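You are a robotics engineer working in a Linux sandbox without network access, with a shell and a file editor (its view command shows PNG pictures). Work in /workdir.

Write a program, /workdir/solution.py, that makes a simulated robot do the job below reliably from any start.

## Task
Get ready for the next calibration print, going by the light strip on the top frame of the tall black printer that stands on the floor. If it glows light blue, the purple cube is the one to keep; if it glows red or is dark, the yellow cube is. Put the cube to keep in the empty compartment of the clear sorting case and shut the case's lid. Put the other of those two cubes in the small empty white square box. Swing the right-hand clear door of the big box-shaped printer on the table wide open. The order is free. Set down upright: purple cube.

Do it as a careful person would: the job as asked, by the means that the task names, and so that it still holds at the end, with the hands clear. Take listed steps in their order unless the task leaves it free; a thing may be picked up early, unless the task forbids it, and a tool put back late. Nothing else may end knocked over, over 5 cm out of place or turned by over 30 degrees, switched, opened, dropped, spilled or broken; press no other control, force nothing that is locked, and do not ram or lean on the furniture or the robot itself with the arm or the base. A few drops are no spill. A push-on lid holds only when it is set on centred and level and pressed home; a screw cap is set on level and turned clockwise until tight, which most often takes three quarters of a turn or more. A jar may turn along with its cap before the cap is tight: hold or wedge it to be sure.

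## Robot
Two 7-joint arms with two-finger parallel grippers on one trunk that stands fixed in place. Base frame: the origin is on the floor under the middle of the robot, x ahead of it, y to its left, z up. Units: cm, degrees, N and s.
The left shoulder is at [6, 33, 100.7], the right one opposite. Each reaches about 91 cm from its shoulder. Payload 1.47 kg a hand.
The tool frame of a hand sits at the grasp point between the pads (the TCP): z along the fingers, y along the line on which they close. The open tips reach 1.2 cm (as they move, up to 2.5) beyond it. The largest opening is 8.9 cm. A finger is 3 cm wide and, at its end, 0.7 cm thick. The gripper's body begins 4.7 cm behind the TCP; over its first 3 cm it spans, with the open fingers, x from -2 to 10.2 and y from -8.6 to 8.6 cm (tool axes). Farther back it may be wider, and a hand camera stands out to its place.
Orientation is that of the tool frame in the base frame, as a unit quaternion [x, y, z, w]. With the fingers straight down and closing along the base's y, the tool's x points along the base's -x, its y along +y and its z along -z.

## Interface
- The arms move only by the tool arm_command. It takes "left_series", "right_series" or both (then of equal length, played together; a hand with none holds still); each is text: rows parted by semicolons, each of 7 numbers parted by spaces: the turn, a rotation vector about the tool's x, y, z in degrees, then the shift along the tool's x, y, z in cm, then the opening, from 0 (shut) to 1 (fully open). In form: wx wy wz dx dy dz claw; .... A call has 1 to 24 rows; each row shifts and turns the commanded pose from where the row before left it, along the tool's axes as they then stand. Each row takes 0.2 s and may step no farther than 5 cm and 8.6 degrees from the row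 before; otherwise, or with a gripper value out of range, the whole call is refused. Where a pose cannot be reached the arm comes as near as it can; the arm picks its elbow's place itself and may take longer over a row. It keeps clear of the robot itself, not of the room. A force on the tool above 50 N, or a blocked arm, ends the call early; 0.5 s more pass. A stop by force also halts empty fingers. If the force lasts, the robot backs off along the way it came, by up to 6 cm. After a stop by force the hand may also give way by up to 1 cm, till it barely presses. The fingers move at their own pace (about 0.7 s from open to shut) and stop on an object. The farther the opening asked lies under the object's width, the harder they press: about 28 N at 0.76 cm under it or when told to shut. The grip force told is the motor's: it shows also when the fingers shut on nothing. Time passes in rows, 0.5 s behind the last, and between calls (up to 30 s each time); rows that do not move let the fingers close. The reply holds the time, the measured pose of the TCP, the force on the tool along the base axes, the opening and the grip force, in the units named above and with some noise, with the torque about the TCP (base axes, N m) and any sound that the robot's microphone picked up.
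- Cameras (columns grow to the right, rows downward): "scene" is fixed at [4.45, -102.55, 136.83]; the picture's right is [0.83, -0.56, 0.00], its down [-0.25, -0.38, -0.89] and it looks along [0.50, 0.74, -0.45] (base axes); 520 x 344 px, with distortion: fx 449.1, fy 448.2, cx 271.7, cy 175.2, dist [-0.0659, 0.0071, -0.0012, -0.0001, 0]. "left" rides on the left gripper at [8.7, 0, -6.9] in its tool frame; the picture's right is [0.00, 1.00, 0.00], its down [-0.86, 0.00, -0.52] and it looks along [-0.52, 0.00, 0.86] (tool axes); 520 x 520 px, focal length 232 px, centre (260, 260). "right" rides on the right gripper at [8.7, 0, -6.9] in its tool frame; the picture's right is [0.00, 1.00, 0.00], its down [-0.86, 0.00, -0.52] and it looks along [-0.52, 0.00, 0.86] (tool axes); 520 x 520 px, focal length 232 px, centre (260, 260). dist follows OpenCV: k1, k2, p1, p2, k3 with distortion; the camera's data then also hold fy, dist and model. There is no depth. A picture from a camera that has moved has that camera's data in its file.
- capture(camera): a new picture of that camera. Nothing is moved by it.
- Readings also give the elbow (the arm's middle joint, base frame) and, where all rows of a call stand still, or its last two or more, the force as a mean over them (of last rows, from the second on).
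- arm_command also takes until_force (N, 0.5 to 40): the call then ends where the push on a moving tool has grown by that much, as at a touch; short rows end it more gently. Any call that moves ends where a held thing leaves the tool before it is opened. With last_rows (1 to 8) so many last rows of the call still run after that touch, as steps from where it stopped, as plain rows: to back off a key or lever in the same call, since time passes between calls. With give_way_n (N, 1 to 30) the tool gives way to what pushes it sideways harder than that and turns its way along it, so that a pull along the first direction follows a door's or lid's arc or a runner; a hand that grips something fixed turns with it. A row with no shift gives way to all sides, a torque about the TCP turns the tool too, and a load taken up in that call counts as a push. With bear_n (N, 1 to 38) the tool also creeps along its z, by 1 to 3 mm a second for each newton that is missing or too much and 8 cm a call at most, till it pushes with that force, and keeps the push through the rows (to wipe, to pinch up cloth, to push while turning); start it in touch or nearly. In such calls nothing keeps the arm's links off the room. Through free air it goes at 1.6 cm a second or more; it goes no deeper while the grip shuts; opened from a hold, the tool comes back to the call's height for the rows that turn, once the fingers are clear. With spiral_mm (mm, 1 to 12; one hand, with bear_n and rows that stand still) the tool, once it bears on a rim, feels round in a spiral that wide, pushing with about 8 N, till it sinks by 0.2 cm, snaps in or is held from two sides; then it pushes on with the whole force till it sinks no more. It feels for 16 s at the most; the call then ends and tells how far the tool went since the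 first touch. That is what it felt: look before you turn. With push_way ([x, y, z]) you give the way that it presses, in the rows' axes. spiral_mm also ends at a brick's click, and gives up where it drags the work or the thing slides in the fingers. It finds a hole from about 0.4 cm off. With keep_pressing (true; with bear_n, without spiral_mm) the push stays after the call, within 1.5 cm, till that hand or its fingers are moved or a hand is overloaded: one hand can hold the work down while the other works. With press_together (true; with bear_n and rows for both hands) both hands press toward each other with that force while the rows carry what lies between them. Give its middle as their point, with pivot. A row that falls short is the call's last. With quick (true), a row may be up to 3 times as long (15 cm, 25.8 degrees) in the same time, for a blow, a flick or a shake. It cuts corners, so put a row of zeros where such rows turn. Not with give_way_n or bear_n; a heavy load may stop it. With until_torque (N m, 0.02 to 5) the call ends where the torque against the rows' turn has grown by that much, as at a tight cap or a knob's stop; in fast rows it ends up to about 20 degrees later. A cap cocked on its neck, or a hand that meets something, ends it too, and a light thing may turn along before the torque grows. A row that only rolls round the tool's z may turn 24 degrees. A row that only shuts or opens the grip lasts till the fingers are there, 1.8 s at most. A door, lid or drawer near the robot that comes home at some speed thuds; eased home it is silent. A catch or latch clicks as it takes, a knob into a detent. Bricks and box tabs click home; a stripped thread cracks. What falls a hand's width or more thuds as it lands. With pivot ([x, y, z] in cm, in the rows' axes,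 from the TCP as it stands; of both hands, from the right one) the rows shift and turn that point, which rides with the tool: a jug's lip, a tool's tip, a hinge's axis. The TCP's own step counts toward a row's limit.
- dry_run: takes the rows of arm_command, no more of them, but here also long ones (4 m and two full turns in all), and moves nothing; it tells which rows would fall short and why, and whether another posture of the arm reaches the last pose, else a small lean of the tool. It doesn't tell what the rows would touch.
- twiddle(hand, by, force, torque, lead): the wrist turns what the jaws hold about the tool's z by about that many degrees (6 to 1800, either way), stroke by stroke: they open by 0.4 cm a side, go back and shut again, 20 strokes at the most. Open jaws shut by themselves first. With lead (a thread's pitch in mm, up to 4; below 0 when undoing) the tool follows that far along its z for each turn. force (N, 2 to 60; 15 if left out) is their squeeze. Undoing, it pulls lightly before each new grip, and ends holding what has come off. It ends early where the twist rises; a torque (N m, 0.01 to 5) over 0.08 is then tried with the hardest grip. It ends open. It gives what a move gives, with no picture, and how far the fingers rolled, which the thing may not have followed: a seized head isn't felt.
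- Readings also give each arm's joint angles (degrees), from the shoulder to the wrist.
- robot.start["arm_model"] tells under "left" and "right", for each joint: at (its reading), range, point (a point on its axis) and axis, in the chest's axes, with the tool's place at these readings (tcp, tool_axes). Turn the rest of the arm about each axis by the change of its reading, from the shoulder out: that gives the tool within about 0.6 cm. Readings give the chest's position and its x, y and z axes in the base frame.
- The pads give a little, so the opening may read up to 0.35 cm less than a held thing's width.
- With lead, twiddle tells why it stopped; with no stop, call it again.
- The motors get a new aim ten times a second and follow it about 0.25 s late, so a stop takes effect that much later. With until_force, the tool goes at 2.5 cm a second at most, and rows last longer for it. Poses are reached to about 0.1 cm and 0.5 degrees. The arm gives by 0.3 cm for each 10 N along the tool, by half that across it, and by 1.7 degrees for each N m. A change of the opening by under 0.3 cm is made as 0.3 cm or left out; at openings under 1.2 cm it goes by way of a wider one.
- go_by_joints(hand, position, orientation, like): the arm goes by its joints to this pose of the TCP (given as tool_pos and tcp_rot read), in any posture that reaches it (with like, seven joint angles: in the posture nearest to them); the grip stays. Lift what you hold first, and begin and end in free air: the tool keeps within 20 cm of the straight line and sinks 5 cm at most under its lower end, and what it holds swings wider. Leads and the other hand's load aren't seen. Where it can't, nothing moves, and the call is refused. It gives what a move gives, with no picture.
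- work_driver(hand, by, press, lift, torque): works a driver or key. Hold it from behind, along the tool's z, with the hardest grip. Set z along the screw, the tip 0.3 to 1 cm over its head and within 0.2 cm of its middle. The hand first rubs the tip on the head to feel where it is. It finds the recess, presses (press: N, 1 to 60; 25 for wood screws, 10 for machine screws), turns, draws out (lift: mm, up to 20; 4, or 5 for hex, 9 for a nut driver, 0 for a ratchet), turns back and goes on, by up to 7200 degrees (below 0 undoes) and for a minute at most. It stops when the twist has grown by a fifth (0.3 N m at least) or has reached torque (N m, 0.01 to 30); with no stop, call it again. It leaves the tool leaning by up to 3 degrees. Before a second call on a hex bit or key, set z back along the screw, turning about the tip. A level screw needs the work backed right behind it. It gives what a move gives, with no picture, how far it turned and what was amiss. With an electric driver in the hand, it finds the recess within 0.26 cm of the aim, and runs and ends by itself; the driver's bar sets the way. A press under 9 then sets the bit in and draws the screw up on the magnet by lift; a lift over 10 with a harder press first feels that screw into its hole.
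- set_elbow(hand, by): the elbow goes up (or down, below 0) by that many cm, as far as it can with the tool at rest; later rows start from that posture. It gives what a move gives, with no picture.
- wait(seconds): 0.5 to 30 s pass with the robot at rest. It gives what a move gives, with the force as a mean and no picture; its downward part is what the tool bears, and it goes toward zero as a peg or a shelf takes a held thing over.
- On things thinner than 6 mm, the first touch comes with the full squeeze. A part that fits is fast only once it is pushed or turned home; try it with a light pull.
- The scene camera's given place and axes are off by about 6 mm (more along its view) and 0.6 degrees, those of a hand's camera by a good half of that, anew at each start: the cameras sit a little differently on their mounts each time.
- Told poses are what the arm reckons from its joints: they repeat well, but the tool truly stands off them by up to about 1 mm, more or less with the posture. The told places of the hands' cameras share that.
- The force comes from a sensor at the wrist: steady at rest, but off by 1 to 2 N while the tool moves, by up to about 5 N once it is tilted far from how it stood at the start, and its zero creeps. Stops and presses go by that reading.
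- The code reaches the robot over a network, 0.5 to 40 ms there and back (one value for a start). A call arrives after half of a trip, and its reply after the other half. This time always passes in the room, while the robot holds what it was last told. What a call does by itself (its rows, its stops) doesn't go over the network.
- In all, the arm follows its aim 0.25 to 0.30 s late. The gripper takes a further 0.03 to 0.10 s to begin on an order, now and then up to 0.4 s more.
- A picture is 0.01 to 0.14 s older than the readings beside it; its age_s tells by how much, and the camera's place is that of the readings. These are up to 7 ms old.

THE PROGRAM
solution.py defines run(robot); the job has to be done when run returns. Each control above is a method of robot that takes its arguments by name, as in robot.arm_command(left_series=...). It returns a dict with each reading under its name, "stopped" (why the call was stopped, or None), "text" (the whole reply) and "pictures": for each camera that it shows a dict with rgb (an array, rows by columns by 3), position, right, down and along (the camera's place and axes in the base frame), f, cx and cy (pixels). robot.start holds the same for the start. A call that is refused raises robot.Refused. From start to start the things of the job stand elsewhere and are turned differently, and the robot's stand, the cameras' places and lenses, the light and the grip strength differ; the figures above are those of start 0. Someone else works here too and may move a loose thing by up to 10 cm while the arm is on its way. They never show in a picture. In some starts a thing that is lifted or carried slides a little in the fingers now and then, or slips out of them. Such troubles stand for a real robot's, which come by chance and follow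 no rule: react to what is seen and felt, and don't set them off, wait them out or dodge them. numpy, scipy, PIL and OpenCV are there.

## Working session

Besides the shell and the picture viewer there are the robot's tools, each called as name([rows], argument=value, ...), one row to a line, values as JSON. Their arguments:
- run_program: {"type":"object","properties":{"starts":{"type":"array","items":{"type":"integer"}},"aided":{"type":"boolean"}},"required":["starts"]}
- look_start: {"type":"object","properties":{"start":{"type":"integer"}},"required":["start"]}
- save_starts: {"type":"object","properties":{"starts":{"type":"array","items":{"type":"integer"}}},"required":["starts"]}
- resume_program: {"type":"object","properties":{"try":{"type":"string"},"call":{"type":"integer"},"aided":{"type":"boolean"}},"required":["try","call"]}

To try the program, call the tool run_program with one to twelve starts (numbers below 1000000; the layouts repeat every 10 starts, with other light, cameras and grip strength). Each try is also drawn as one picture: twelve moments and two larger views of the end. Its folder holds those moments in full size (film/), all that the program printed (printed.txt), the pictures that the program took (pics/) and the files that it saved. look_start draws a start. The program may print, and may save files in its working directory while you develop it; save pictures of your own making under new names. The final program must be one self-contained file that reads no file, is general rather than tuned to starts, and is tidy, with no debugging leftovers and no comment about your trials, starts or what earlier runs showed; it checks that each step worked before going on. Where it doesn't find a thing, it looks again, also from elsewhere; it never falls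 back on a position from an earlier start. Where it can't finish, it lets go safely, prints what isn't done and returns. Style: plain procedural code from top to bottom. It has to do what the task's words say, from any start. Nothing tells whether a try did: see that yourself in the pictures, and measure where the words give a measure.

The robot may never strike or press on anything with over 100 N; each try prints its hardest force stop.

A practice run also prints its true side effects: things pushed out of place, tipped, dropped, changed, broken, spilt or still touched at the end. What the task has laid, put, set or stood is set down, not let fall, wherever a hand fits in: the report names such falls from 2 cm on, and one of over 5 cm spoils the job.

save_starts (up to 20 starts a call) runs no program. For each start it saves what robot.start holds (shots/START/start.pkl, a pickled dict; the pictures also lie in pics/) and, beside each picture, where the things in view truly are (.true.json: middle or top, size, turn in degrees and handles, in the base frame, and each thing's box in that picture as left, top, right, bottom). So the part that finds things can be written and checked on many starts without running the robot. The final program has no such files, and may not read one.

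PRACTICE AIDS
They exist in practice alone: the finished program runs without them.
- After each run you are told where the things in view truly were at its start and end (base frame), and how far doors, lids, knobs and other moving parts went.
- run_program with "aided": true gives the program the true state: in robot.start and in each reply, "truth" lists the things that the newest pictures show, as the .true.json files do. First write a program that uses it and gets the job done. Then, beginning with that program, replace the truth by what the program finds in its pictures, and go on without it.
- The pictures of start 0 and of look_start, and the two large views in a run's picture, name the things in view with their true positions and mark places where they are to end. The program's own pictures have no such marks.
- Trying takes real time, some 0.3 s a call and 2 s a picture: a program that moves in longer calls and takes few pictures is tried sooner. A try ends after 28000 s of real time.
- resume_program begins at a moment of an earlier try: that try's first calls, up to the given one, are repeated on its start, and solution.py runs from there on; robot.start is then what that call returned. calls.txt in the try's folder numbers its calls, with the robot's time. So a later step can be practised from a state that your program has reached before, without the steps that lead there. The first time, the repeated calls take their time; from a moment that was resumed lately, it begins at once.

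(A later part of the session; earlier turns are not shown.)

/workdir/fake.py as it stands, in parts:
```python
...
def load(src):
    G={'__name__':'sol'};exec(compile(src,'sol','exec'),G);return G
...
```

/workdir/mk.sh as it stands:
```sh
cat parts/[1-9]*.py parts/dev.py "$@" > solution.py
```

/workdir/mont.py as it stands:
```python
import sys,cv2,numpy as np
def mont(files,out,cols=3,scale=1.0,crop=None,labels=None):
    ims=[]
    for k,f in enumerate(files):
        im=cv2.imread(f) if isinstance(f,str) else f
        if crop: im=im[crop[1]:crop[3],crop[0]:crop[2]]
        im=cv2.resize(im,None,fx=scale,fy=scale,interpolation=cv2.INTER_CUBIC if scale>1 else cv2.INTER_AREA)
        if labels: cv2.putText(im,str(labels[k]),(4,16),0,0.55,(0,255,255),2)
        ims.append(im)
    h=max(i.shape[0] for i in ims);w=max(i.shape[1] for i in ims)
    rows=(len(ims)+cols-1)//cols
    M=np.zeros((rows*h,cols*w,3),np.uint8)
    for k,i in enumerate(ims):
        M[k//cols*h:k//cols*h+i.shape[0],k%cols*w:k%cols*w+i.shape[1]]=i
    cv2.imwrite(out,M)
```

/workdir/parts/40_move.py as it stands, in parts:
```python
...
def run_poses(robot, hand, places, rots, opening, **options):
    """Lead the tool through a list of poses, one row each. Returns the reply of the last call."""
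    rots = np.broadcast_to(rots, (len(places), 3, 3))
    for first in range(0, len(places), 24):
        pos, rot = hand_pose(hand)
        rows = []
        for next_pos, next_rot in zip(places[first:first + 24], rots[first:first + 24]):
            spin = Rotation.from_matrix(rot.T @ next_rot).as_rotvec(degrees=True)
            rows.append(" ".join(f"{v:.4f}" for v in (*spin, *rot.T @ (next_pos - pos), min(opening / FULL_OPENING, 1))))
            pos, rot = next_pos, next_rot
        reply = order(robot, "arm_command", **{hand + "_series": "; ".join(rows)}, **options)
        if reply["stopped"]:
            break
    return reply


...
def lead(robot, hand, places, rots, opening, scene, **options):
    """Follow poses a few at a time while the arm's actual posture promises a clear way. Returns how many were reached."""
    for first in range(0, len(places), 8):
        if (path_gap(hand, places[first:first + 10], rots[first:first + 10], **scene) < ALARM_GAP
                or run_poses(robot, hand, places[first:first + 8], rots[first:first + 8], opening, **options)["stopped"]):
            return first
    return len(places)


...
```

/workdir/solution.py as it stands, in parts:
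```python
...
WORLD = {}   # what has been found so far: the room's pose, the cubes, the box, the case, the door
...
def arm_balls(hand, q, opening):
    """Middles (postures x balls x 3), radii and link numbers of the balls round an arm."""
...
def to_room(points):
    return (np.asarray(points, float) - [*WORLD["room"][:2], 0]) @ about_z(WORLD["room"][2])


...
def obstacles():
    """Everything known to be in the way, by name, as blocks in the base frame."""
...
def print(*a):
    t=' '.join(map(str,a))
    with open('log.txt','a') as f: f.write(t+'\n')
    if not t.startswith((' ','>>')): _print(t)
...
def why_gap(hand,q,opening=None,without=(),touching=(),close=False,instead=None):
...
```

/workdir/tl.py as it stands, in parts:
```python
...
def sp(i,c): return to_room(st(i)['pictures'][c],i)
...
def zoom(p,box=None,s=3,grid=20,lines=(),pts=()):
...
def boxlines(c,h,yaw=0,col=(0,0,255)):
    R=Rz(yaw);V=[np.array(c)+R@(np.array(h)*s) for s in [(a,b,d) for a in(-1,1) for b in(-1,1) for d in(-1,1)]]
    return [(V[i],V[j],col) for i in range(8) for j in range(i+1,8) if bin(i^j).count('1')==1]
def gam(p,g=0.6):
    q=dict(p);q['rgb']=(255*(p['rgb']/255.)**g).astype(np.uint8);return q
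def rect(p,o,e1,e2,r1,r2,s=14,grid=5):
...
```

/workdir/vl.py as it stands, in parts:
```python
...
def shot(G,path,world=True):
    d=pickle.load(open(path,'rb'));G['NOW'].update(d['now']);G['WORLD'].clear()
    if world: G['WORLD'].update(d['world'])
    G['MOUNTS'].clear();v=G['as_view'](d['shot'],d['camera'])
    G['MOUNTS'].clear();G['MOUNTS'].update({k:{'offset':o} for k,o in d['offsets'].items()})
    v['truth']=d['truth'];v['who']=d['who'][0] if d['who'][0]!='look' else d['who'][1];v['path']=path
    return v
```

run_program(starts=[20,21,22,23,26,27,28,29], aided=true)

```text
start 20: the program crashed; ended at 165 s after 94 calls; force stops 0; side effects: none; picture: runs/013_start20/film.png
truly, at the start (base frame, cm): test cube middle [63.4, -29.2, 73.1], turned -94.0 degrees; sorting case compartment top [67.5, -50.8, 72.3], turned -114.0 degrees; sorting case lid middle [75.4, -51.6, 81.0], turned to 100.0 degrees (shut 0.0, open 170.0); test cube middle [67.0, -32.4, 73.0], turned -3.0 degrees; mould box middle [86.3, -32.1, 73.8], turned -116.0 degrees; cube printer right door middle [54.1, -1.0, 103.7], turned to 0.0 degrees (shut 0.0, open 120.0); cube printer left door middle [54.1, 27.7, 103.7], turned to 0.0 degrees (shut 0.0, open 120.0); delta printer plug middle [49.0, -66.6, 115.9], turned -150.0 degrees
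truly, at the end (base frame, cm): test cube middle [64.7, -49.4, 73.4], turned -114.0 degrees; sorting case compartment top [67.5, -50.8, 72.3], turned -114.0 degrees; sorting case lid middle [75.4, -51.6, 81.0], turned to 100.0 degrees (shut 0.0, open 170.0); test cube middle [86.6, -32.2, 73.4], turned -14.0 degrees; mould box middle [86.3, -32.1, 73.8], turned -116.0 degrees; cube printer right door middle [54.1, -1.0, 103.7], turned to 0.0 degrees (shut 0.0, open 120.0); printed post middle [82.0, -55.0, 79.5], turned -106.0 degrees; printed post middle [89.5, -55.0, 80.8], turned -106.0 degrees; hexagon tile middle [88.0, -50.0, 72.1], turned -90.0 degrees; cap bolt middle [74.3, -42.9, 72.7], turned -98.0 degrees; printed post middle [98.2, -55.7, 81.2], turned -106.0 degrees; cap bolt middle [71.1, -41.5, 72.7], turned -106.0 degrees; sorting case middle [68.5, -48.5, 73.1], turned -114.0 degrees; cap bolt middle [68.3, -40.2, 72.7], turned -114.0 degrees; clear air-filled bag middle [87.0, -69.0, 84.4]; cap bolt middle [68.2, -56.6, 72.7], turned -98.0 degrees
truly, parts that move: sorting case lid turns from 0 (shut) to 170 (open) degrees: 100 at the start, 100 to 100 on the way, 100 at the end; cube printer right door turns from 0 (shut) to 120 (open) degrees: 0 at the start, 0 to 0 on the way, 0 at the end; cube printer left door turns from 0 (shut) to 120 (open) degrees: 0 at the start, 0 to 0 on the way, 0 at the end
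rm on something outside); the commanded pose is now 
STOP t=104 
STOP t=106 
Traceback (most recent call last):
  File "solution.py", line 1360, in run
    undone = sort_cubes(robot)
  File "solution.py", line 1349, in sort_cubes
    why = "the cube to keep is not in the case" if failed[keep] else attempt(robot, shut_lid, keep)
                                                                     ~~~~~~~^^^^^^^^^^^^^^^^^^^^^^^
  File "solution.py", line 1409, in g
    t=_time.process_time();r=f(*a,**k)
                             ~^^^^^^^^
  File "solution.py", line 1331, in attempt
    step(robot, *arguments)
    ~~~~^^^^^^^^^^^^^^^^^^^
  File "solution.py", line 1186, in shut_lid
    reached = lead(robot, hand, *lid_pose(push, angles[1:]), 0, PUSHING_LID, until_force=10)
  File "solution.py", line 564, in lead
    if (path_gap(hand, places[first:first + 10], rots[first:first + 10], **scene) < ALARM_GAP
        ~~~~~~~~^^^^^^^^^^^^^^^^^^^^^^^^^^^^^^^^^^^^^^^^^^^^^^^^^^^^^^^^^^^^^^^^^
  File "solution.py", line 558, in path_gap
    return rehearse(hand, joints(hand)[None], [(pos, rot, scene) for pos, rot in zip(places, rots)])[1].min()
           ~~~~~~~~^^^^^^^^^^^^^^^^^^^^^^^^^^^^^^^^^^^^^^^^^^^^^^^^^^^^^^^^^^^^^^^^^^^^^^^^^^^^^^^^^
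  File "solution.py", line 541, in rehearse
    reached, miss = follow(hand, q[alive] + RNG.normal(0, jitter, (len(alive), 7)),
                    ~~~~~~^^^^^^^^^^^^^^^^^^^^^^^^^^^^^^^^^^^^^^^^^^^^^^^^^^^^^^^^^
  File "solution.py", line 171, in follow
    error = np.c_[pos - places[7], 20 * turn_between(rots[7], rot)]
                                        ~~~~~~~~~~~~^^^^^^^^^^^^^^
  File "solution.py", line 54, in turn_between
    return Rotation.from_matrix(b @ flip(a)).as_rotvec()
           ~~~~~~~~~~~~~~~~~~~~^^^^^^^^^^^^^
  File "scipy/spatial/transform/_rotation.pyx", line 1143, in scipy.spatial.transform._rotation.Rotation.from_matrix
ValueError: Non-positive determinant (left-handed or null coordinate frame) in rotation matrix 0: [[ 1. -0. -0.]
 [ 1. -0. -0.]
 [ 1. -0. -0.]].

start 21: the program crashed; ended at 126 s after 76 calls; force stops 0; side effects: none; picture: runs/013_start21/film.png
truly, at the start (base frame, cm): test cube middle [76.2, -31.6, 73.1], turned -34.0 degrees; sorting case compartment top [72.5, -50.8, 72.3], turned -114.0 degrees; sorting case lid middle [80.4, -51.6, 81.0], turned to 100.0 degrees (shut 0.0, open 170.0); test cube middle [67.7, -25.4, 73.0], turned 6.0 degrees; mould box middle [87.8, -25.6, 73.8], turned 157.0 degrees; cube printer right door middle [59.1, -1.0, 103.7], turned to 0.0 degrees (shut 0.0, open 120.0); cube printer left door middle [59.1, 27.7, 103.7], turned to 0.0 degrees (shut 0.0, open 120.0)
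truly, at the end (base frame, cm): test cube middle [69.9, -48.7, 73.4], turned -25.0 degrees; sorting case compartment top [72.4, -50.8, 72.3], turned -114.0 degrees; sorting case lid middle [80.4, -51.6, 81.0], turned to 100.0 degrees (shut 0.0, open 170.0); test cube middle [88.0, -25.7, 73.4], turned -60.0 degrees; mould box middle [87.8, -25.6, 73.8], turned 157.0 degrees; cube printer right door middle [59.1, -1.0, 103.7], turned to 0.0 degrees (shut 0.0, open 120.0); printed post middle [87.0, -55.0, 79.5], turned -106.0 degrees; printed post middle [94.5, -55.0, 80.8], turned -106.0 degrees; hexagon tile middle [93.0, -50.0, 72.1], turned -90.0 degrees; cap bolt middle [79.3, -42.9, 72.7], turned -98.0 degrees; printed post middle [103.2, -55.7, 81.2], turned -106.0 degrees; cap bolt middle [76.1, -41.5, 72.7], turned -106.0 degrees; sorting case middle [73.5, -48.5, 73.1], turned -114.0 degrees; clear air-filled bag middle [92.0, -69.0, 84.4]; cap bolt middle [73.1, -56.6, 72.7], turned -98.0 degrees; coiled lead middle [97.5, -67.5, 78.5], turned -94.0 degrees
truly, parts that move: sorting case lid turns from 0 (shut) to 170 (open) degrees: 100 at the start, 100 to 100 on the way, 100 at the end; cube printer right door turns from 0 (shut) to 120 (open) degrees: 0 at the start, 0 to 0 on the way, 0 at the end; cube printer left door turns from 0 (shut) to 120 (open) degrees: 0 at the start, 0 to 0 on the way, 0 at the end
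trip is light blue, so the purple cube is the one to keep.
Traceback (most recent call last):
  File "solution.py", line 1360, in run
    undone = sort_cubes(robot)
  File "solution.py", line 1349, in sort_cubes
    why = "the cube to keep is not in the case" if failed[keep] else attempt(robot, shut_lid, keep)
                                                                     ~~~~~~~^^^^^^^^^^^^^^^^^^^^^^^
  File "solution.py", line 1409, in g
    t=_time.process_time();r=f(*a,**k)
                             ~^^^^^^^^
  File "solution.py", line 1331, in attempt
    step(robot, *arguments)
    ~~~~^^^^^^^^^^^^^^^^^^^
  File "solution.py", line 1186, in shut_lid
    reached = lead(robot, hand, *lid_pose(push, angles[1:]), 0, PUSHING_LID, until_force=10)
  File "solution.py", line 564, in lead
    if (path_gap(hand, places[first:first + 10], rots[first:first + 10], **scene) < ALARM_GAP
        ~~~~~~~~^^^^^^^^^^^^^^^^^^^^^^^^^^^^^^^^^^^^^^^^^^^^^^^^^^^^^^^^^^^^^^^^^
  File "solution.py", line 558, in path_gap
    return rehearse(hand, joints(hand)[None], [(pos, rot, scene) for pos, rot in zip(places, rots)])[1].min()
           ~~~~~~~~^^^^^^^^^^^^^^^^^^^^^^^^^^^^^^^^^^^^^^^^^^^^^^^^^^^^^^^^^^^^^^^^^^^^^^^^^^^^^^^^^
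  File "solution.py", line 541, in rehearse
    reached, miss = follow(hand, q[alive] + RNG.normal(0, jitter, (len(alive), 7)),
                    ~~~~~~^^^^^^^^^^^^^^^^^^^^^^^^^^^^^^^^^^^^^^^^^^^^^^^^^^^^^^^^^
  File "solution.py", line 171, in follow
    error = np.c_[pos - places[7], 20 * turn_between(rots[7], rot)]
                                        ~~~~~~~~~~~~^^^^^^^^^^^^^^
  File "solution.py", line 54, in turn_between
    return Rotation.from_matrix(b @ flip(a)).as_rotvec()
           ~~~~~~~~~~~~~~~~~~~~^^^^^^^^^^^^^
  File "scipy/spatial/transform/_rotation.pyx", line 1143, in scipy.spatial.transform._rotation.Rotation.from_matrix
ValueError: Non-positive determinant (left-handed or null coordinate frame) in rotation matrix 0: [[ 1.   -0.01 -0.  ]
 [ 1.   -0.01 -0.  ]
 [ 1.   -0.01 -0.  ]].

start 22: the program crashed; ended at 152 s after 89 calls; force stops 0; side effects: none; picture: runs/013_start22/film.png
truly, at the start (base frame, cm): test cube middle [58.6, 52.7, 73.1], turned 7.0 degrees; sorting case compartment top [73.0, 43.6, 72.3], turned -69.0 degrees; sorting case lid middle [79.2, 48.7, 81.0], turned to 100.0 degrees (shut 0.0, open 170.0); test cube middle [53.6, 62.6, 73.0], turned -168.0 degrees; mould box middle [69.2, 72.3, 73.8], turned 166.0 degrees; cube printer right door middle [28.3, 69.4, 103.7], turned to 0.0 degrees (shut 0.0, open 120.0); delta printer plug middle [71.1, 19.4, 115.9], turned -105.0 degrees
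truly, at the end (base frame, cm): test cube middle [70.2, 42.5, 73.4], turned -69.0 degrees; sorting case compartment top [73.0, 43.6, 72.3], turned -69.0 degrees; sorting case lid middle [79.2, 48.7, 81.0], turned to 100.0 degrees (shut 0.0, open 170.0); test cube middle [69.2, 72.4, 73.4], turned 75.0 degrees; mould box middle [69.2, 72.3, 73.8], turned 166.0 degrees; cube printer right door middle [28.3, 69.4, 103.7], turned to 0.0 degrees (shut 0.0, open 120.0); printed post middle [86.3, 51.0, 79.5], turned -61.0 degrees; printed post middle [91.5, 56.2, 80.8], turned -61.0 degrees; hexagon tile middle [87.0, 58.7, 72.1], turned -45.0 degrees; printed post middle [98.2, 61.9, 81.2], turned -61.0 degrees; slot nut middle [74.0, 49.4, 72.5], turned -53.0 degrees; sorting case middle [72.1, 46.0, 73.1], turned -69.0 degrees; clear air-filled bag middle [99.7, 44.6, 84.4]; cap bolt middle [77.6, 40.0, 72.7], turned -53.0 degrees; coiled lead middle [102.5, 49.5, 78.5], turned -49.0 degrees; white tub middle [102.5, 49.5, 79.5], turned -49.0 degrees
truly, parts that move: sorting case lid turns from 0 (shut) to 170 (open) degrees: 100 at the start, 100 to 100 on the way, 100 at the end; cube printer right door turns from 0 (shut) to 120 (open) degrees: 0 at the start, 0 to 0 on the way, 0 at the end
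ow [  53.6   62.6 -168. ] -> [  55.1   54.  -169. ] 0 73.0
Traceback (most recent call last):
  File "solution.py", line 1360, in run
    undone = sort_cubes(robot)
  File "solution.py", line 1349, in sort_cubes
    why = "the cube to keep is not in the case" if failed[keep] else attempt(robot, shut_lid, keep)
                                                                     ~~~~~~~^^^^^^^^^^^^^^^^^^^^^^^
  File "solution.py", line 1409, in g
    t=_time.process_time();r=f(*a,**k)
                             ~^^^^^^^^
  File "solution.py", line 1331, in attempt
    step(robot, *arguments)
    ~~~~^^^^^^^^^^^^^^^^^^^
  File "solution.py", line 1186, in shut_lid
    reached = lead(robot, hand, *lid_pose(push, angles[1:]), 0, PUSHING_LID, until_force=10)
  File "solution.py", line 564, in lead
    if (path_gap(hand, places[first:first + 10], rots[first:first + 10], **scene) < ALARM_GAP
        ~~~~~~~~^^^^^^^^^^^^^^^^^^^^^^^^^^^^^^^^^^^^^^^^^^^^^^^^^^^^^^^^^^^^^^^^^
  File "solution.py", line 558, in path_gap
    return rehearse(hand, joints(hand)[None], [(pos, rot, scene) for pos, rot in zip(places, rots)])[1].min()
           ~~~~~~~~^^^^^^^^^^^^^^^^^^^^^^^^^^^^^^^^^^^^^^^^^^^^^^^^^^^^^^^^^^^^^^^^^^^^^^^^^^^^^^^^^
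  File "solution.py", line 541, in rehearse
    reached, miss = follow(hand, q[alive] + RNG.normal(0, jitter, (len(alive), 7)),
                    ~~~~~~^^^^^^^^^^^^^^^^^^^^^^^^^^^^^^^^^^^^^^^^^^^^^^^^^^^^^^^^^
  File "solution.py", line 171, in follow
    error = np.c_[pos - places[7], 20 * turn_between(rots[7], rot)]
                                        ~~~~~~~~~~~~^^^^^^^^^^^^^^
  File "solution.py", line 54, in turn_between
    return Rotation.from_matrix(b @ flip(a)).as_rotvec()
           ~~~~~~~~~~~~~~~~~~~~^^^^^^^^^^^^^
  File "scipy/spatial/transform/_rotation.pyx", line 1143, in scipy.spatial.transform._rotation.Rotation.from_matrix
ValueError: Non-positive determinant (left-handed or null coordinate frame) in rotation matrix 0: [[ 1.   -0.01  0.  ]
 [ 1.   -0.01  0.  ]
 [ 1.   -0.01  0.  ]].

start 23: the program crashed; ended at 138 s after 77 calls; force stops 0; side effects: none; picture: runs/013_start23/film.png
truly, at the start (base frame, cm): test cube middle [68.0, -37.9, 73.1], turned 52.0 degrees; sorting case compartment top [57.5, -55.8, 72.3], turned -114.0 degrees; sorting case lid middle [65.4, -56.6, 81.0], turned to 100.0 degrees (shut 0.0, open 170.0); test cube middle [68.9, -31.7, 73.0], turned -30.0 degrees; mould box middle [77.2, -37.2, 73.8], turned 20.0 degrees; cube printer right door middle [44.1, -6.0, 103.7], turned to 0.0 degrees (shut 0.0, open 120.0); cube printer left door middle [44.1, 22.7, 103.7], turned to 0.0 degrees (shut 0.0, open 120.0); delta printer plug middle [39.0, -71.6, 115.9], turned -150.0 degrees; hanging socket bar middle [40.5, -74.0, 124.5], turned -150.0 degrees
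truly, at the end (base frame, cm): test cube middle [54.6, -54.3, 73.4], turned 66.0 degrees; sorting case compartment top [57.4, -55.8, 72.3], turned -114.0 degrees; sorting case lid middle [65.3, -56.6, 81.0], turned to 100.0 degrees (shut 0.0, open 170.0); test cube middle [77.3, -37.2, 73.4], turned -60.0 degrees; mould box middle [77.2, -37.2, 73.8], turned 20.0 degrees; cube printer right door middle [44.1, -6.0, 103.7], turned to 0.0 degrees (shut 0.0, open 120.0); printed post middle [72.0, -60.0, 79.5], turned -106.0 degrees; printed post middle [79.5, -60.0, 80.8], turned -106.0 degrees; hexagon tile middle [78.0, -55.0, 72.1], turned -90.0 degrees; printed post middle [88.2, -60.7, 81.2], turned -106.0 degrees; sorting case middle [58.4, -53.5, 73.1], turned -114.0 degrees; clear air-filled bag middle [77.0, -74.0, 84.4]; cap bolt middle [58.1, -61.6, 72.7], turned -98.0 degrees; coiled lead middle [82.5, -72.5, 78.5], turned -94.0 degrees; white tub middle [82.5, -72.5, 79.5], turned -94.0 degrees; cap bolt middle [54.9, -60.1, 72.7], turned -106.0 degrees
truly, parts that move: sorting case lid turns from 0 (shut) to 170 (open) degrees: 100 at the start, 100 to 100 on the way, 100 at the end; cube printer right door turns from 0 (shut) to 120 (open) degrees: 0 at the start, 0 to 0 on the way, 0 at the end; cube printer left door turns from 0 (shut) to 120 (open) degrees: 0 at the start, 0 to 0 on the way, 0 at the end
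to keep.
MOVED t=74 purple [ 68.  -37.9  52. ] -> [ 69.  -30.6  57. ] 0 73.1
Traceback (most recent call last):
  File "solution.py", line 1360, in run
    undone = sort_cubes(robot)
  File "solution.py", line 1349, in sort_cubes
    why = "the cube to keep is not in the case" if failed[keep] else attempt(robot, shut_lid, keep)
                                                                     ~~~~~~~^^^^^^^^^^^^^^^^^^^^^^^
  File "solution.py", line 1409, in g
    t=_time.process_time();r=f(*a,**k)
                             ~^^^^^^^^
  File "solution.py", line 1331, in attempt
    step(robot, *arguments)
    ~~~~^^^^^^^^^^^^^^^^^^^
  File "solution.py", line 1186, in shut_lid
    reached = lead(robot, hand, *lid_pose(push, angles[1:]), 0, PUSHING_LID, until_force=10)
  File "solution.py", line 564, in lead
    if (path_gap(hand, places[first:first + 10], rots[first:first + 10], **scene) < ALARM_GAP
        ~~~~~~~~^^^^^^^^^^^^^^^^^^^^^^^^^^^^^^^^^^^^^^^^^^^^^^^^^^^^^^^^^^^^^^^^^
  File "solution.py", line 558, in path_gap
    return rehearse(hand, joints(hand)[None], [(pos, rot, scene) for pos, rot in zip(places, rots)])[1].min()
           ~~~~~~~~^^^^^^^^^^^^^^^^^^^^^^^^^^^^^^^^^^^^^^^^^^^^^^^^^^^^^^^^^^^^^^^^^^^^^^^^^^^^^^^^^
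  File "solution.py", line 541, in rehearse
    reached, miss = follow(hand, q[alive] + RNG.normal(0, jitter, (len(alive), 7)),
                    ~~~~~~^^^^^^^^^^^^^^^^^^^^^^^^^^^^^^^^^^^^^^^^^^^^^^^^^^^^^^^^^
  File "solution.py", line 171, in follow
    error = np.c_[pos - places[7], 20 * turn_between(rots[7], rot)]
                                        ~~~~~~~~~~~~^^^^^^^^^^^^^^
  File "solution.py", line 54, in turn_between
    return Rotation.from_matrix(b @ flip(a)).as_rotvec()
           ~~~~~~~~~~~~~~~~~~~~^^^^^^^^^^^^^
  File "scipy/spatial/transform/_rotation.pyx", line 1143, in scipy.spatial.transform._rotation.Rotation.from_matrix
ValueError: Non-positive determinant (left-handed or null coordinate frame) in rotation matrix 0: [[ 1. -0. -0.]
 [ 1. -0. -0.]
 [ 1. -0. -0.]].

start 26: the program crashed; ended at 174 s after 99 calls; force stops 0; side effects: none; picture: runs/013_start26/film.png
truly, at the start (base frame, cm): test cube middle [61.3, -27.2, 73.1], turned -112.0 degrees; sorting case compartment top [67.5, -45.8, 72.3], turned -114.0 degrees; sorting case lid middle [75.4, -46.6, 81.0], turned to 100.0 degrees (shut 0.0, open 170.0); test cube middle [80.1, -27.2, 73.0], turned -18.0 degrees; mould box middle [84.1, -19.9, 73.8], turned 95.0 degrees; cube printer right door middle [54.1, 4.0, 103.7], turned to 0.0 degrees (shut 0.0, open 120.0); delta printer plug middle [49.0, -61.6, 115.9], turned -150.0 degrees; cube printer left door middle [54.1, 32.7, 103.7], turned to 0.0 degrees (shut 0.0, open 120.0); hanging socket bar middle [50.5, -64.0, 124.5], turned -150.0 degrees
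truly, at the end (base frame, cm): test cube middle [64.6, -44.4, 73.4], turned -115.0 degrees; sorting case compartment top [67.4, -45.8, 72.3], turned -114.0 degrees; sorting case lid middle [75.3, -46.6, 81.0], turned to 100.0 degrees (shut 0.0, open 170.0); test cube middle [84.3, -19.9, 73.4], turned -45.0 degrees; mould box middle [84.1, -19.9, 73.8], turned 95.0 degrees; cube printer right door middle [54.1, 4.0, 103.7], turned to 0.0 degrees (shut 0.0, open 120.0); printed post middle [82.0, -50.0, 79.5], turned -106.0 degrees; printed post middle [89.5, -50.0, 80.8], turned -106.0 degrees; hexagon tile middle [88.0, -45.0, 72.1], turned -90.0 degrees; cap bolt middle [74.3, -37.9, 72.7], turned -98.0 degrees; printed post middle [98.2, -50.7, 81.2], turned -106.0 degrees; sorting case middle [68.4, -43.5, 73.1], turned -114.0 degrees; clear air-filled bag middle [87.0, -64.0, 84.4]; cap bolt middle [68.1, -51.6, 72.7], turned -98.0 degrees; coiled lead middle [92.5, -62.5, 78.5], turned -94.0 degrees; white tub middle [92.5, -62.5, 79.5], turned -94.0 degrees
truly, parts that move: sorting case lid turns from 0 (shut) to 170 (open) degrees: 100 at the start, 100 to 100 on the way, 100 at the end; cube printer right door turns from 0 (shut) to 120 (open) degrees: 0 at the start, 0 to 0 on the way, 0 at the end; cube printer left door turns from 0 (shut) to 120 (open) degrees: 0 at the start, 0 to 0 on the way, 0 at the end; cube printer bed slides from -40 (shut) to 340 (open) mm: 0.1 at the start, 0.1 to 0.1 on the way, 0.1 at the end
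The light strip is light blue, so the purple cube is the one to keep.
Traceback (most recent call last):
  File "solution.py", line 1360, in run
    undone = sort_cubes(robot)
  File "solution.py", line 1349, in sort_cubes
    why = "the cube to keep is not in the case" if failed[keep] else attempt(robot, shut_lid, keep)
                                                                     ~~~~~~~^^^^^^^^^^^^^^^^^^^^^^^
  File "solution.py", line 1409, in g
    t=_time.process_time();r=f(*a,**k)
                             ~^^^^^^^^
  File "solution.py", line 1331, in attempt
    step(robot, *arguments)
    ~~~~^^^^^^^^^^^^^^^^^^^
  File "solution.py", line 1186, in shut_lid
    reached = lead(robot, hand, *lid_pose(push, angles[1:]), 0, PUSHING_LID, until_force=10)
  File "solution.py", line 564, in lead
    if (path_gap(hand, places[first:first + 10], rots[first:first + 10], **scene) < ALARM_GAP
        ~~~~~~~~^^^^^^^^^^^^^^^^^^^^^^^^^^^^^^^^^^^^^^^^^^^^^^^^^^^^^^^^^^^^^^^^^
  File "solution.py", line 558, in path_gap
    return rehearse(hand, joints(hand)[None], [(pos, rot, scene) for pos, rot in zip(places, rots)])[1].min()
           ~~~~~~~~^^^^^^^^^^^^^^^^^^^^^^^^^^^^^^^^^^^^^^^^^^^^^^^^^^^^^^^^^^^^^^^^^^^^^^^^^^^^^^^^^
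  File "solution.py", line 541, in rehearse
    reached, miss = follow(hand, q[alive] + RNG.normal(0, jitter, (len(alive), 7)),
                    ~~~~~~^^^^^^^^^^^^^^^^^^^^^^^^^^^^^^^^^^^^^^^^^^^^^^^^^^^^^^^^^
  File "solution.py", line 171, in follow
    error = np.c_[pos - places[7], 20 * turn_between(rots[7], rot)]
                                        ~~~~~~~~~~~~^^^^^^^^^^^^^^
  File "solution.py", line 54, in turn_between
    return Rotation.from_matrix(b @ flip(a)).as_rotvec()
           ~~~~~~~~~~~~~~~~~~~~^^^^^^^^^^^^^
  File "scipy/spatial/transform/_rotation.pyx", line 1143, in scipy.spatial.transform._rotation.Rotation.from_matrix
ValueError: Non-positive determinant (left-handed or null coordinate frame) in rotation matrix 0: [[ 1. -0. -0.]
 [ 1. -0. -0.]
 [ 1. -0. -0.]].

start 27: the program crashed; ended at 142 s after 84 calls; force stops 0; side effects: none; picture: runs/013_start27/film.png
truly, at the start (base frame, cm): test cube middle [71.5, -27.0, 73.1], turned -154.0 degrees; sorting case compartment top [67.5, -45.8, 72.3], turned -114.0 degrees; sorting case lid middle [75.4, -46.6, 81.0], turned to 100.0 degrees (shut 0.0, open 170.0); test cube middle [66.4, -25.5, 73.0], turned -76.0 degrees; mould box middle [86.9, -25.8, 73.8], turned 26.0 degrees; cube printer right door middle [54.1, 4.0, 103.7], turned to 0.0 degrees (shut 0.0, open 120.0); delta printer plug middle [49.0, -61.6, 115.9], turned -150.0 degrees; hanging socket bar middle [50.5, -64.0, 124.5], turned -150.0 degrees; cube printer left door middle [54.1, 32.7, 103.7], turned to 0.0 degrees (shut 0.0, open 120.0)
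truly, at the end (base frame, cm): test cube middle [64.7, -44.1, 73.4], turned 156.0 degrees; sorting case compartment top [67.4, -45.8, 72.3], turned -114.0 degrees; sorting case lid middle [75.4, -46.6, 81.0], turned to 100.0 degrees (shut 0.0, open 170.0); test cube middle [86.9, -25.8, 73.4], turned -150.0 degrees; mould box middle [86.9, -25.8, 73.8], turned 26.0 degrees; cube printer right door middle [54.1, 4.0, 103.7], turned to 0.0 degrees (shut 0.0, open 120.0); printed post middle [82.0, -50.0, 79.5], turned -106.0 degrees; printed post middle [89.5, -50.0, 80.8], turned -106.0 degrees; hexagon tile middle [88.0, -45.0, 72.1], turned -90.0 degrees; cap bolt middle [74.3, -37.9, 72.7], turned -98.0 degrees; slot nut middle [72.2, -42.4, 72.5], turned -98.0 degrees; printed post middle [98.2, -50.7, 81.2], turned -106.0 degrees; cap bolt middle [71.1, -36.5, 72.7], turned -106.0 degrees; sorting case middle [68.5, -43.5, 73.1], turned -114.0 degrees; clear air-filled bag middle [87.0, -64.0, 84.4]; cap bolt middle [68.1, -51.6, 72.7], turned -98.0 degrees
truly, parts that move: sorting case lid turns from 0 (shut) to 170 (open) degrees: 100 at the start, 100 to 100 on the way, 100 at the end; cube printer right door turns from 0 (shut) to 120 (open) degrees: 0 at the start, 0 to 0 on the way, 0 at the end; cube printer left door turns from 0 (shut) to 120 (open) degrees: 0 at the start, 0 to 0 on the way, 0 at the end
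to keep.
MOVED t=49 yellow [ 66.4 -25.5 -76. ] -> [ 63.7 -20.5 -77. ] 0 73.0
Traceback (most recent call last):
  File "solution.py", line 1360, in run
    undone = sort_cubes(robot)
  File "solution.py", line 1349, in sort_cubes
    why = "the cube to keep is not in the case" if failed[keep] else attempt(robot, shut_lid, keep)
                                                                     ~~~~~~~^^^^^^^^^^^^^^^^^^^^^^^
  File "solution.py", line 1409, in g
    t=_time.process_time();r=f(*a,**k)
                             ~^^^^^^^^
  File "solution.py", line 1331, in attempt
    step(robot, *arguments)
    ~~~~^^^^^^^^^^^^^^^^^^^
  File "solution.py", line 1186, in shut_lid
    reached = lead(robot, hand, *lid_pose(push, angles[1:]), 0, PUSHING_LID, until_force=10)
  File "solution.py", line 564, in lead
    if (path_gap(hand, places[first:first + 10], rots[first:first + 10], **scene) < ALARM_GAP
        ~~~~~~~~^^^^^^^^^^^^^^^^^^^^^^^^^^^^^^^^^^^^^^^^^^^^^^^^^^^^^^^^^^^^^^^^^
  File "solution.py", line 558, in path_gap
    return rehearse(hand, joints(hand)[None], [(pos, rot, scene) for pos, rot in zip(places, rots)])[1].min()
           ~~~~~~~~^^^^^^^^^^^^^^^^^^^^^^^^^^^^^^^^^^^^^^^^^^^^^^^^^^^^^^^^^^^^^^^^^^^^^^^^^^^^^^^^^
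  File "solution.py", line 541, in rehearse
    reached, miss = follow(hand, q[alive] + RNG.normal(0, jitter, (len(alive), 7)),
                    ~~~~~~^^^^^^^^^^^^^^^^^^^^^^^^^^^^^^^^^^^^^^^^^^^^^^^^^^^^^^^^^
  File "solution.py", line 171, in follow
    error = np.c_[pos - places[7], 20 * turn_between(rots[7], rot)]
                                        ~~~~~~~~~~~~^^^^^^^^^^^^^^
  File "solution.py", line 54, in turn_between
    return Rotation.from_matrix(b @ flip(a)).as_rotvec()
           ~~~~~~~~~~~~~~~~~~~~^^^^^^^^^^^^^
  File "scipy/spatial/transform/_rotation.pyx", line 1143, in scipy.spatial.transform._rotation.Rotation.from_matrix
ValueError: Non-positive determinant (left-handed or null coordinate frame) in rotation matrix 0: [[ 1. -0. -0.]
 [ 1. -0. -0.]
 [ 1. -0. -0.]].

start 28: the program crashed; ended at 137 s after 79 calls; force stops 0; side effects: none; picture: runs/013_start28/film.png
truly, at the start (base frame, cm): test cube middle [69.2, -26.9, 73.1], turned 76.0 degrees; sorting case compartment top [67.5, -45.8, 72.3], turned -114.0 degrees; sorting case lid middle [75.4, -46.6, 81.0], turned to 100.0 degrees (shut 0.0, open 170.0); test cube middle [64.4, -26.2, 73.0], turned 58.0 degrees; mould box middle [87.7, -22.7, 73.8], turned 115.0 degrees; cube printer right door middle [54.1, 4.1, 103.7], turned to 0.0 degrees (shut 0.0, open 120.0); cube printer left door middle [54.1, 32.7, 103.7], turned to 0.0 degrees (shut 0.0, open 120.0); delta printer plug middle [49.0, -61.6, 115.9], turned -150.0 degrees; hanging socket bar middle [50.5, -64.0, 124.5], turned -150.0 degrees
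truly, at the end (base frame, cm): test cube middle [64.4, -44.2, 73.4], turned 65.0 degrees; sorting case compartment top [67.3, -45.7, 72.3], turned -114.0 degrees; sorting case lid middle [75.2, -46.6, 81.0], turned to 100.0 degrees (shut 0.0, open 170.0); test cube middle [88.5, -22.5, 73.4], turned 30.0 degrees; mould box middle [87.7, -22.7, 73.8], turned 115.0 degrees; cube printer right door middle [54.1, 4.1, 103.7], turned to 0.0 degrees (shut 0.0, open 120.0); printed post middle [82.1, -50.0, 79.5], turned -106.0 degrees; printed post middle [89.5, -50.0, 80.8], turned -106.0 degrees; hexagon tile middle [88.0, -45.0, 72.1], turned -90.0 degrees; slot nut middle [72.1, -42.4, 72.5], turned -98.0 degrees; printed post middle [98.2, -50.7, 81.2], turned -106.0 degrees; sorting case middle [68.4, -43.4, 73.1], turned -114.0 degrees; clear air-filled bag middle [87.0, -64.0, 84.4]; cap bolt middle [68.0, -51.5, 72.7], turned -98.0 degrees; coiled lead middle [92.5, -62.5, 78.5], turned -94.0 degrees; white tub middle [92.5, -62.5, 79.5], turned -94.0 degrees
truly, parts that move: sorting case lid turns from 0 (shut) to 170 (open) degrees: 100 at the start, 100 to 100 on the way, 100 at the end; cube printer right door turns from 0 (shut) to 120 (open) degrees: 0 at the start, 0 to 0 on the way, 0 at the end; cube printer left door turns from 0 (shut) to 120 (open) degrees: 0 at the start, 0 to 0 on the way, 0 at the end; cube printer bed slides from -40 (shut) to 340 (open) mm: 0.1 at the start, 0.1 to 0.1 on the way, 0.1 at the end
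The light strip is light blue, so the purple cube is the one to keep.
Traceback (most recent call last):
  File "solution.py", line 1360, in run
    undone = sort_cubes(robot)
  File "solution.py", line 1349, in sort_cubes
    why = "the cube to keep is not in the case" if failed[keep] else attempt(robot, shut_lid, keep)
                                                                     ~~~~~~~^^^^^^^^^^^^^^^^^^^^^^^
  File "solution.py", line 1409, in g
    t=_time.process_time();r=f(*a,**k)
                             ~^^^^^^^^
  File "solution.py", line 1331, in attempt
    step(robot, *arguments)
    ~~~~^^^^^^^^^^^^^^^^^^^
  File "solution.py", line 1186, in shut_lid
    reached = lead(robot, hand, *lid_pose(push, angles[1:]), 0, PUSHING_LID, until_force=10)
  File "solution.py", line 564, in lead
    if (path_gap(hand, places[first:first + 10], rots[first:first + 10], **scene) < ALARM_GAP
        ~~~~~~~~^^^^^^^^^^^^^^^^^^^^^^^^^^^^^^^^^^^^^^^^^^^^^^^^^^^^^^^^^^^^^^^^^
  File "solution.py", line 558, in path_gap
    return rehearse(hand, joints(hand)[None], [(pos, rot, scene) for pos, rot in zip(places, rots)])[1].min()
           ~~~~~~~~^^^^^^^^^^^^^^^^^^^^^^^^^^^^^^^^^^^^^^^^^^^^^^^^^^^^^^^^^^^^^^^^^^^^^^^^^^^^^^^^^
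  File "solution.py", line 541, in rehearse
    reached, miss = follow(hand, q[alive] + RNG.normal(0, jitter, (len(alive), 7)),
                    ~~~~~~^^^^^^^^^^^^^^^^^^^^^^^^^^^^^^^^^^^^^^^^^^^^^^^^^^^^^^^^^
  File "solution.py", line 171, in follow
    error = np.c_[pos - places[7], 20 * turn_between(rots[7], rot)]
                                        ~~~~~~~~~~~~^^^^^^^^^^^^^^
  File "solution.py", line 54, in turn_between
    return Rotation.from_matrix(b @ flip(a)).as_rotvec()
           ~~~~~~~~~~~~~~~~~~~~^^^^^^^^^^^^^
  File "scipy/spatial/transform/_rotation.pyx", line 1143, in scipy.spatial.transform._rotation.Rotation.from_matrix
ValueError: Non-positive determinant (left-handed or null coordinate frame) in rotation matrix 0: [[1. 0. 0.]
 [1. 0. 0.]
 [1. 0. 0.]].

start 29: the program crashed; ended at 130 s after 73 calls; force stops 0; side effects: none; picture: runs/013_start29/film.png
truly, at the start (base frame, cm): test cube middle [61.2, -32.1, 73.1], turned 33.0 degrees; sorting case compartment top [67.5, -50.8, 72.3], turned -114.0 degrees; sorting case lid middle [75.4, -51.6, 81.0], turned to 100.0 degrees (shut 0.0, open 170.0); test cube middle [68.9, -24.2, 73.0], turned -33.0 degrees; mould box middle [83.8, -30.1, 73.8], turned 177.0 degrees; cube printer right door middle [54.1, -1.0, 103.7], turned to 0.0 degrees (shut 0.0, open 120.0); cube printer left door middle [54.1, 27.7, 103.7], turned to 0.0 degrees (shut 0.0, open 120.0)
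truly, at the end (base frame, cm): test cube middle [64.5, -49.3, 73.4], turned 65.0 degrees; sorting case compartment top [67.4, -50.8, 72.3], turned -114.0 degrees; sorting case lid middle [75.3, -51.6, 81.0], turned to 100.0 degrees (shut 0.0, open 170.0); test cube middle [83.7, -30.2, 73.4], turned -60.0 degrees; mould box middle [83.8, -30.1, 73.8], turned 177.0 degrees; cube printer right door middle [54.1, -1.0, 103.7], turned to 0.0 degrees (shut 0.0, open 120.0); printed post middle [82.0, -55.0, 79.5], turned -106.0 degrees; printed post middle [89.5, -55.0, 80.8], turned -106.0 degrees; hexagon tile middle [88.0, -50.0, 72.1], turned -90.0 degrees; printed post middle [98.2, -55.7, 81.2], turned -106.0 degrees; slot nut middle [72.2, -47.4, 72.5], turned -98.0 degrees; sorting case middle [68.4, -48.5, 73.1], turned -114.0 degrees; clear air-filled bag middle [87.0, -69.0, 84.4]; cap bolt middle [68.3, -40.2, 72.7], turned -114.0 degrees; cap bolt middle [68.1, -56.6, 72.7], turned -98.0 degrees; cube printer left door middle [54.1, 27.7, 103.7], turned to 0.0 degrees (shut 0.0, open 120.0)
truly, parts that move: sorting case lid turns from 0 (shut) to 170 (open) degrees: 100 at the start, 100 to 100 on the way, 100 at the end; cube printer right door turns from 0 (shut) to 120 (open) degrees: 0 at the start, 0 to 0 on the way, 0 at the end; cube printer left door turns from 0 (shut) to 120 (open) degrees: 0 at the start, 0 to 0 on the way, 0 at the end
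The light strip is light blue, so the purple cube is the one to keep.
Traceback (most recent call last):
  File "solution.py", line 1360, in run
    undone = sort_cubes(robot)
  File "solution.py", line 1349, in sort_cubes
    why = "the cube to keep is not in the case" if failed[keep] else attempt(robot, shut_lid, keep)
                                                                     ~~~~~~~^^^^^^^^^^^^^^^^^^^^^^^
  File "solution.py", line 1409, in g
    t=_time.process_time();r=f(*a,**k)
                             ~^^^^^^^^
  File "solution.py", line 1331, in attempt
    step(robot, *arguments)
    ~~~~^^^^^^^^^^^^^^^^^^^
  File "solution.py", line 1186, in shut_lid
    reached = lead(robot, hand, *lid_pose(push, angles[1:]), 0, PUSHING_LID, until_force=10)
  File "solution.py", line 564, in lead
    if (path_gap(hand, places[first:first + 10], rots[first:first + 10], **scene) < ALARM_GAP
        ~~~~~~~~^^^^^^^^^^^^^^^^^^^^^^^^^^^^^^^^^^^^^^^^^^^^^^^^^^^^^^^^^^^^^^^^^
  File "solution.py", line 558, in path_gap
    return rehearse(hand, joints(hand)[None], [(pos, rot, scene) for pos, rot in zip(places, rots)])[1].min()
           ~~~~~~~~^^^^^^^^^^^^^^^^^^^^^^^^^^^^^^^^^^^^^^^^^^^^^^^^^^^^^^^^^^^^^^^^^^^^^^^^^^^^^^^^^
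  File "solution.py", line 541, in rehearse
    reached, miss = follow(hand, q[alive] + RNG.normal(0, jitter, (len(alive), 7)),
                    ~~~~~~^^^^^^^^^^^^^^^^^^^^^^^^^^^^^^^^^^^^^^^^^^^^^^^^^^^^^^^^^
  File "solution.py", line 171, in follow
    error = np.c_[pos - places[7], 20 * turn_between(rots[7], rot)]
                                        ~~~~~~~~~~~~^^^^^^^^^^^^^^
  File "solution.py", line 54, in turn_between
    return Rotation.from_matrix(b @ flip(a)).as_rotvec()
           ~~~~~~~~~~~~~~~~~~~~^^^^^^^^^^^^^
  File "scipy/spatial/transform/_rotation.pyx", line 1143, in scipy.spatial.transform._rotation.Rotation.from_matrix
ValueError: Non-positive determinant (left-handed or null coordinate frame) in rotation matrix 0: [[ 1. -0. -0.]
 [ 1. -0. -0.]
 [ 1. -0. -0.]].
```

```bash
cd /workdir && python - <<'EOF'
p='parts/40_move.py';s=open(p).read()
s=s.replace('''    for first in range(0, len(places), 8):
        if (path_gap''','''    rots = np.broadcast_to(rots, (len(places), 3, 3))
    for first in range(0, len(places), 8):
        if (path_gap''')
open(p,'w').write(s)
EOF
grep -v '^   ' runs/013_start20/log.txt | grep -B7 -A5 -m1 'leant\|blocked' | cut -c1-250; cat runs/013_start*/printed.txt | grep 'MOVED\|STOP' | cut -c1-130; grep -h held runs/013*/log.txt | tr '\n' ' '
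```

```text
  t=90.9 arm r [ 71.31 -35.14  79.85] 141 -44 -143 104 -104 14 84 F [0.1, 0.4, -0.1] o 2.0 g 27.8 rows 8   
  t=93.3 arm r [ 76.76 -33.88  79.72] 146 -51 -143 93 -95 21 77 F [0.1, 0.4, -0.1] o 2.0 g 27.8 rows 8   
  t=95.5 arm r [ 82.13 -32.74  79.79] 152 -60 -140 78 -88 29 70 F [-0.5, 0.3, 0.0] o 2.0 g 27.7 rows 8   
  t=97.0 arm r [ 85.63 -32.02  79.81] 158 -67 -139 66 -85 34 66 F [0.3, -0.1, -0.5] o 2.0 g 28.0 rows 5   
  picture 6 right ['carry_cube', 'put_cube']
  t=97.8 arm r [ 85.58 -31.86  79.81] 158 -67 -139 66 -85 34 66 F [-0.1, -0.4, -0.2] o 2.0 g 27.9 rows 1   
  t=100.2 arm r [ 85.6  -31.95  77.38] 159 -69 -142 64 -85 32 67 F [-0.1, 0.1, -0.4] o 2.0 g 27.8 rows 9 {'until_force': 4}  
  t=103.5 arm r [ 85.9  -31.98  76.7 ] 159 -70 -142 63 -87 31 67 F [-0.1, 0.3, -0.4] o 2.0 g 28.3 rows 20 {'until_force': 2.5} row 14 (right hand): the arm was blocked (forearm on something outside); t ['the right forearm leant on something, up to 44
  t=104.4 arm r [ 85.86 -31.95  76.62] 159 -70 -142 63 -87 31 67 F [-0.2, 0.4, -0.2] o 2.79 g 0.0 rows 1   ['the right forearm leant on something, up to 13 N']
  t=106.2 arm r [ 85.85 -32.2   79.58] 158 -67 -140 65 -85 33 65 F [0.1, 0.4, -0.1] o 2.79 g 0.0 rows 6   ['the right forearm leant on something, up to 9 N']
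  t=107.1 arm r [ 85.85 -32.2   79.58] 158 -67 -140 65 -85 33 65 F [-0.1, 0.3, 0.0] o 4.4 g 0.0 rows 1   
  picture 7 right ['put_cube', 'attempt']
  moved t=107 yellow [ 86.33 -32.21   0.  ] -> [ 86.6 -32.2 -14. ] 0 73.4
STOP t=104 stopped in row 14 (right hand): the arm was blocked (forearm on something outside); the commanded pose is now 
STOP t=104 
STOP t=106 
MOVED t=50 yellow [  53.6   62.6 -168. ] -> [  55.1   54.  -169. ] 0 73.0
MOVED t=74 purple [ 68.  -37.9  52. ] -> [ 69.  -30.6  57. ] 0 73.1
MOVED t=49 yellow [ 66.4 -25.5 -76. ] -> [ 63.7 -20.5 -77. ] 0 73.0
   held [-0.81 -0.06  2.34] tilt 0    held [ 0.05 -0.03  2.11] tilt 0    held [0.39 0.   2.43] tilt 1    held [-0.77  0.05  1.86] tilt 0    held [ 0.15 -0.09  2.36] tilt 0    held [0.08 0.04 1.85] tilt 0    held [0.05 0.01 2.26] tilt 0    held [0.11 0.06 2.25] tilt 0    held [0.31 0.   2.49] tilt 0    held [-0.09  0.03  1.76] tilt 0    held [ 0.36 -0.02  2.44] tilt 0    held [-0.37  0.03  1.89] tilt 1    held [-0.1   0.27  2.64] tilt 1    held [-0.17  0.1   1.89] tilt 0    held [ 0.4  -0.02  2.33] tilt 0    held [ 0.05 -0.01  1.77] tilt 1 
```

```bash
cd /workdir && sh mk.sh parts/stub.py && cat > t19.py <<'EOF'
from vl import *
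G=fake.load(open('solution.py').read());globals().update({k:G[k] for k in G if not k.startswith('__') and k!='print'})
v=shot(G,'runs/013_start20/shot06.pkl')
q=np.array([159.5,-70.5,-142.5,63.5,-87.5,31.5,67.5])
print(why_gap('right',q,2,without=('yellow',),close=True))
m,r,l=arm_balls('right',q,2)
for k in np.nonzero((l>=3)&(l<=6))[0]: print(l[k],to_room(m[0,k]),r[k])
EOF
python t19.py; ls runs/013_start20/film | head -20; grep -v '^   ' runs/013_start20/log.txt | grep '>>' | cut -c1-300
```

```text
[(1.3, 'delta side 0', 'L3', 'raw 1.3'), (1.3, 'delta side 2', 'L3', 'raw 1.3'), (2.6, 'box wall 0', 'L9', 'raw 0.9')]
3 [ 27.73 -40.65 107.97] 4.8
3 [ 31.15 -39.62 107.9 ] 4.8
3 [ 34.57 -38.59 107.83] 4.8
3 [ 34.19 -42.   105.42] 5.0
3 [ 34.   -43.76 104.18] 5.0
3 [ 33.81 -45.51 102.95] 5.0
4 [ 38.39 -46.04 102.65] 4.8
4 [ 42.08 -46.42 102.88] 4.8
4 [ 45.77 -46.8  103.12] 4.8
4 [ 46.05 -44.2  104.96] 4.6
4 [ 46.32 -41.75 106.68] 4.6
5 [ 49.14 -40.78 104.86] 4.4
5 [ 51.97 -39.8  103.04] 4.4
5 [ 54.79 -38.82 101.22] 4.4
5 [ 59.07 -39.21 100.91] 3.9
5 [ 61.61 -39.26 100.5 ] 3.9
5 [ 64.15 -39.31 100.09] 3.9
5 [ 66.81 -38.39  98.37] 3.9
5 [ 69.32 -37.38  96.56] 3.9
6 [ 67.12 -35.31  94.25] 4.0
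6 [ 65.26 -33.57  92.31] 4.0
6 [ 68.02 -31.13  93.84] 4.2
6 [ 69.78 -31.62  91.72] 4.2
6 [ 70.32 -28.48  95.66] 4.2
6 [ 72.25 -29.02  93.34] 4.2
6 [ 74.18 -29.56  91.01] 4.2
6 [ 76.11 -30.1   88.69] 4.2
00_0s.png
01_12s.png
02_23s.png
03_47s.png
04_59s.png
05_72s.png
06_84s.png
07_97s.png
08_113s.png
09_135s.png
10_152s.png
11_165s.png
>> locate_room [] 6.183710793125401 2.5s
>> attempt [] None 2.6s
>> attempt [] None 0.5s
>> attempt [] None 0.8s
>> plan_transfer ['box'] {'score': (2.2), 'hand': 'right', 'target': 'box', 'start': ([ 67. , -32.4,  72. ]), 'heading': (-3.0), 'tilt': (40.0), 'flipped': (1.0), 'back': (0.0), 'skew': (0.0), 'cost': (0.75), 'end': ([ 86.3, -32.1,  72.3]), 'spin': (-12.0), 'lag': (1.7), 'gap': (2.17)} 1.5s
>> take_cube [] True 0.2s
>> replan_carry ['box'] None 0.3s
>> replan_carry ['table'] {'score': (4.9), 'hand': 'right', 'target': 'table', 'start': ([ 66.97, -32.43,  76.45]), 'heading': (-2.72), 'cost': (0.0), 'tilt': (40.0), 'flipped': (1.0), 'back': (0.0), 'end': ([ 55.92, -38.77,  72.  ]), 'spin': (2.79), 'lag': (1.7), 'gap': (4.5)} 0.3s
>> plan_transfer ['box'] {'score': (2.51), 'hand': 'right', 'target': 'box', 'start': ([ 55.9, -38.8,  72. ]), 'heading': (0.0), 'tilt': (40.0), 'flipped': (1.0), 'back': (0.0), 'skew': (0.0), 'cost': (0.33), 'end': ([ 86.3, -32.1,  72.3]), 'spin': (-15.0), 'lag': (1.0), 'gap': (2.17)} 1.5s
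>> take_cube [] True 0.1s
>> replan_carry ['box'] {'score': (2.97), 'hand': 'right', 'target': 'box', 'start': ([ 55.75, -38.77,  76.5 ]), 'heading': (0.43), 'cost': (0.0), 'tilt': (40.0), 'flipped': (1.0), 'back': (0.0), 'end': ([ 86.3, -32.1,  72.3]), 'spin': (-15.43), 'lag': (1.7), 'gap': (2.17)} 0.3s
>> attempt ['yellow', 'box'] None 4.5s
>> plan_transfer ['case'] {'score': (3.59), 'hand': 'right', 'target': 'case', 'start': ([ 63.4, -29.2,  72. ]), 'heading': (86.0), 'tilt': (0.0), 'flipped': (0.0), 'back': (0.0), 'skew': (0.0), 'cost': (0.28), 'end': ([ 64.64, -49.41,  72.3 ]), 'spin': (-20.25), 'lag': (1.0), 'gap': (3.8)} 1.6s
>> take_cube [] True 0.2s
>> replan_carry ['case'] {'score': (3.87), 'hand': 'right', 'target': 'case', 'start': ([ 63.38, -29.19,  76.56]), 'heading': (86.11), 'cost': (0.0), 'tilt': (0.0), 'flipped': (0.0), 'back': (0.0), 'end': ([ 64.64, -49.41,  72.3 ]), 'spin': (-20.37), 'lag': (1.0), 'gap': (3.8)} 0.3s
>> attempt ['purple', 'case'] None 2.2s
>> attempt ['yellow', 'box'] None 0.0s
>> attempt ['purple', 'case'] None 0.0s
>> plan_lid_push [] {'score': (2.33), 'gap': (3.33), 'hand': 'right', 'start': (125.0), 'side': (-7.0), 'swivel': (0.0), 'tilt': (30.0), 'flipped': (1.0)} 1.2s
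```

```bash
cd /workdir && cat > t20.py <<'EOF'
from vl import *
G=fake.load(open('solution.py').read());globals().update({k:G[k] for k in G if not k.startswith('__') and k!='print'})
ims=[]
for i,c in ((3,'right'),(2,'right'),(0,'right')):
    p=tl.gam(tl.sp(i,c),0.5)
    ims.append(tl.rect(p,(0,0,98),(1,0,0),(0,1,0),(12,44),(-68,-36),s=14,grid=4))
v=shot(G,'runs/013_start20/shot06.pkl');WORLD['room']=(0,0,0)
L=[]
for n,(m,r,h) in obstacles().items():
    if n.startswith('delta side'): L+=tl.boxlines(m,h,np.degrees(np.arctan2(r[1,0],r[0,0])))
for i in (0,3): ims.append(tl.zoom(tl.gam(tl.sp(i,'scene'),0.5),(120,200,270,344),3,0,lines=L))
ims.append(cv2.resize(cv2.imread('runs/013_start20/film/07_97s.png'),None,fx=.86,fy=.86))
mont(ims,'v/a.png',3)
EOF
python t20.py
```

```text
(no output)
```

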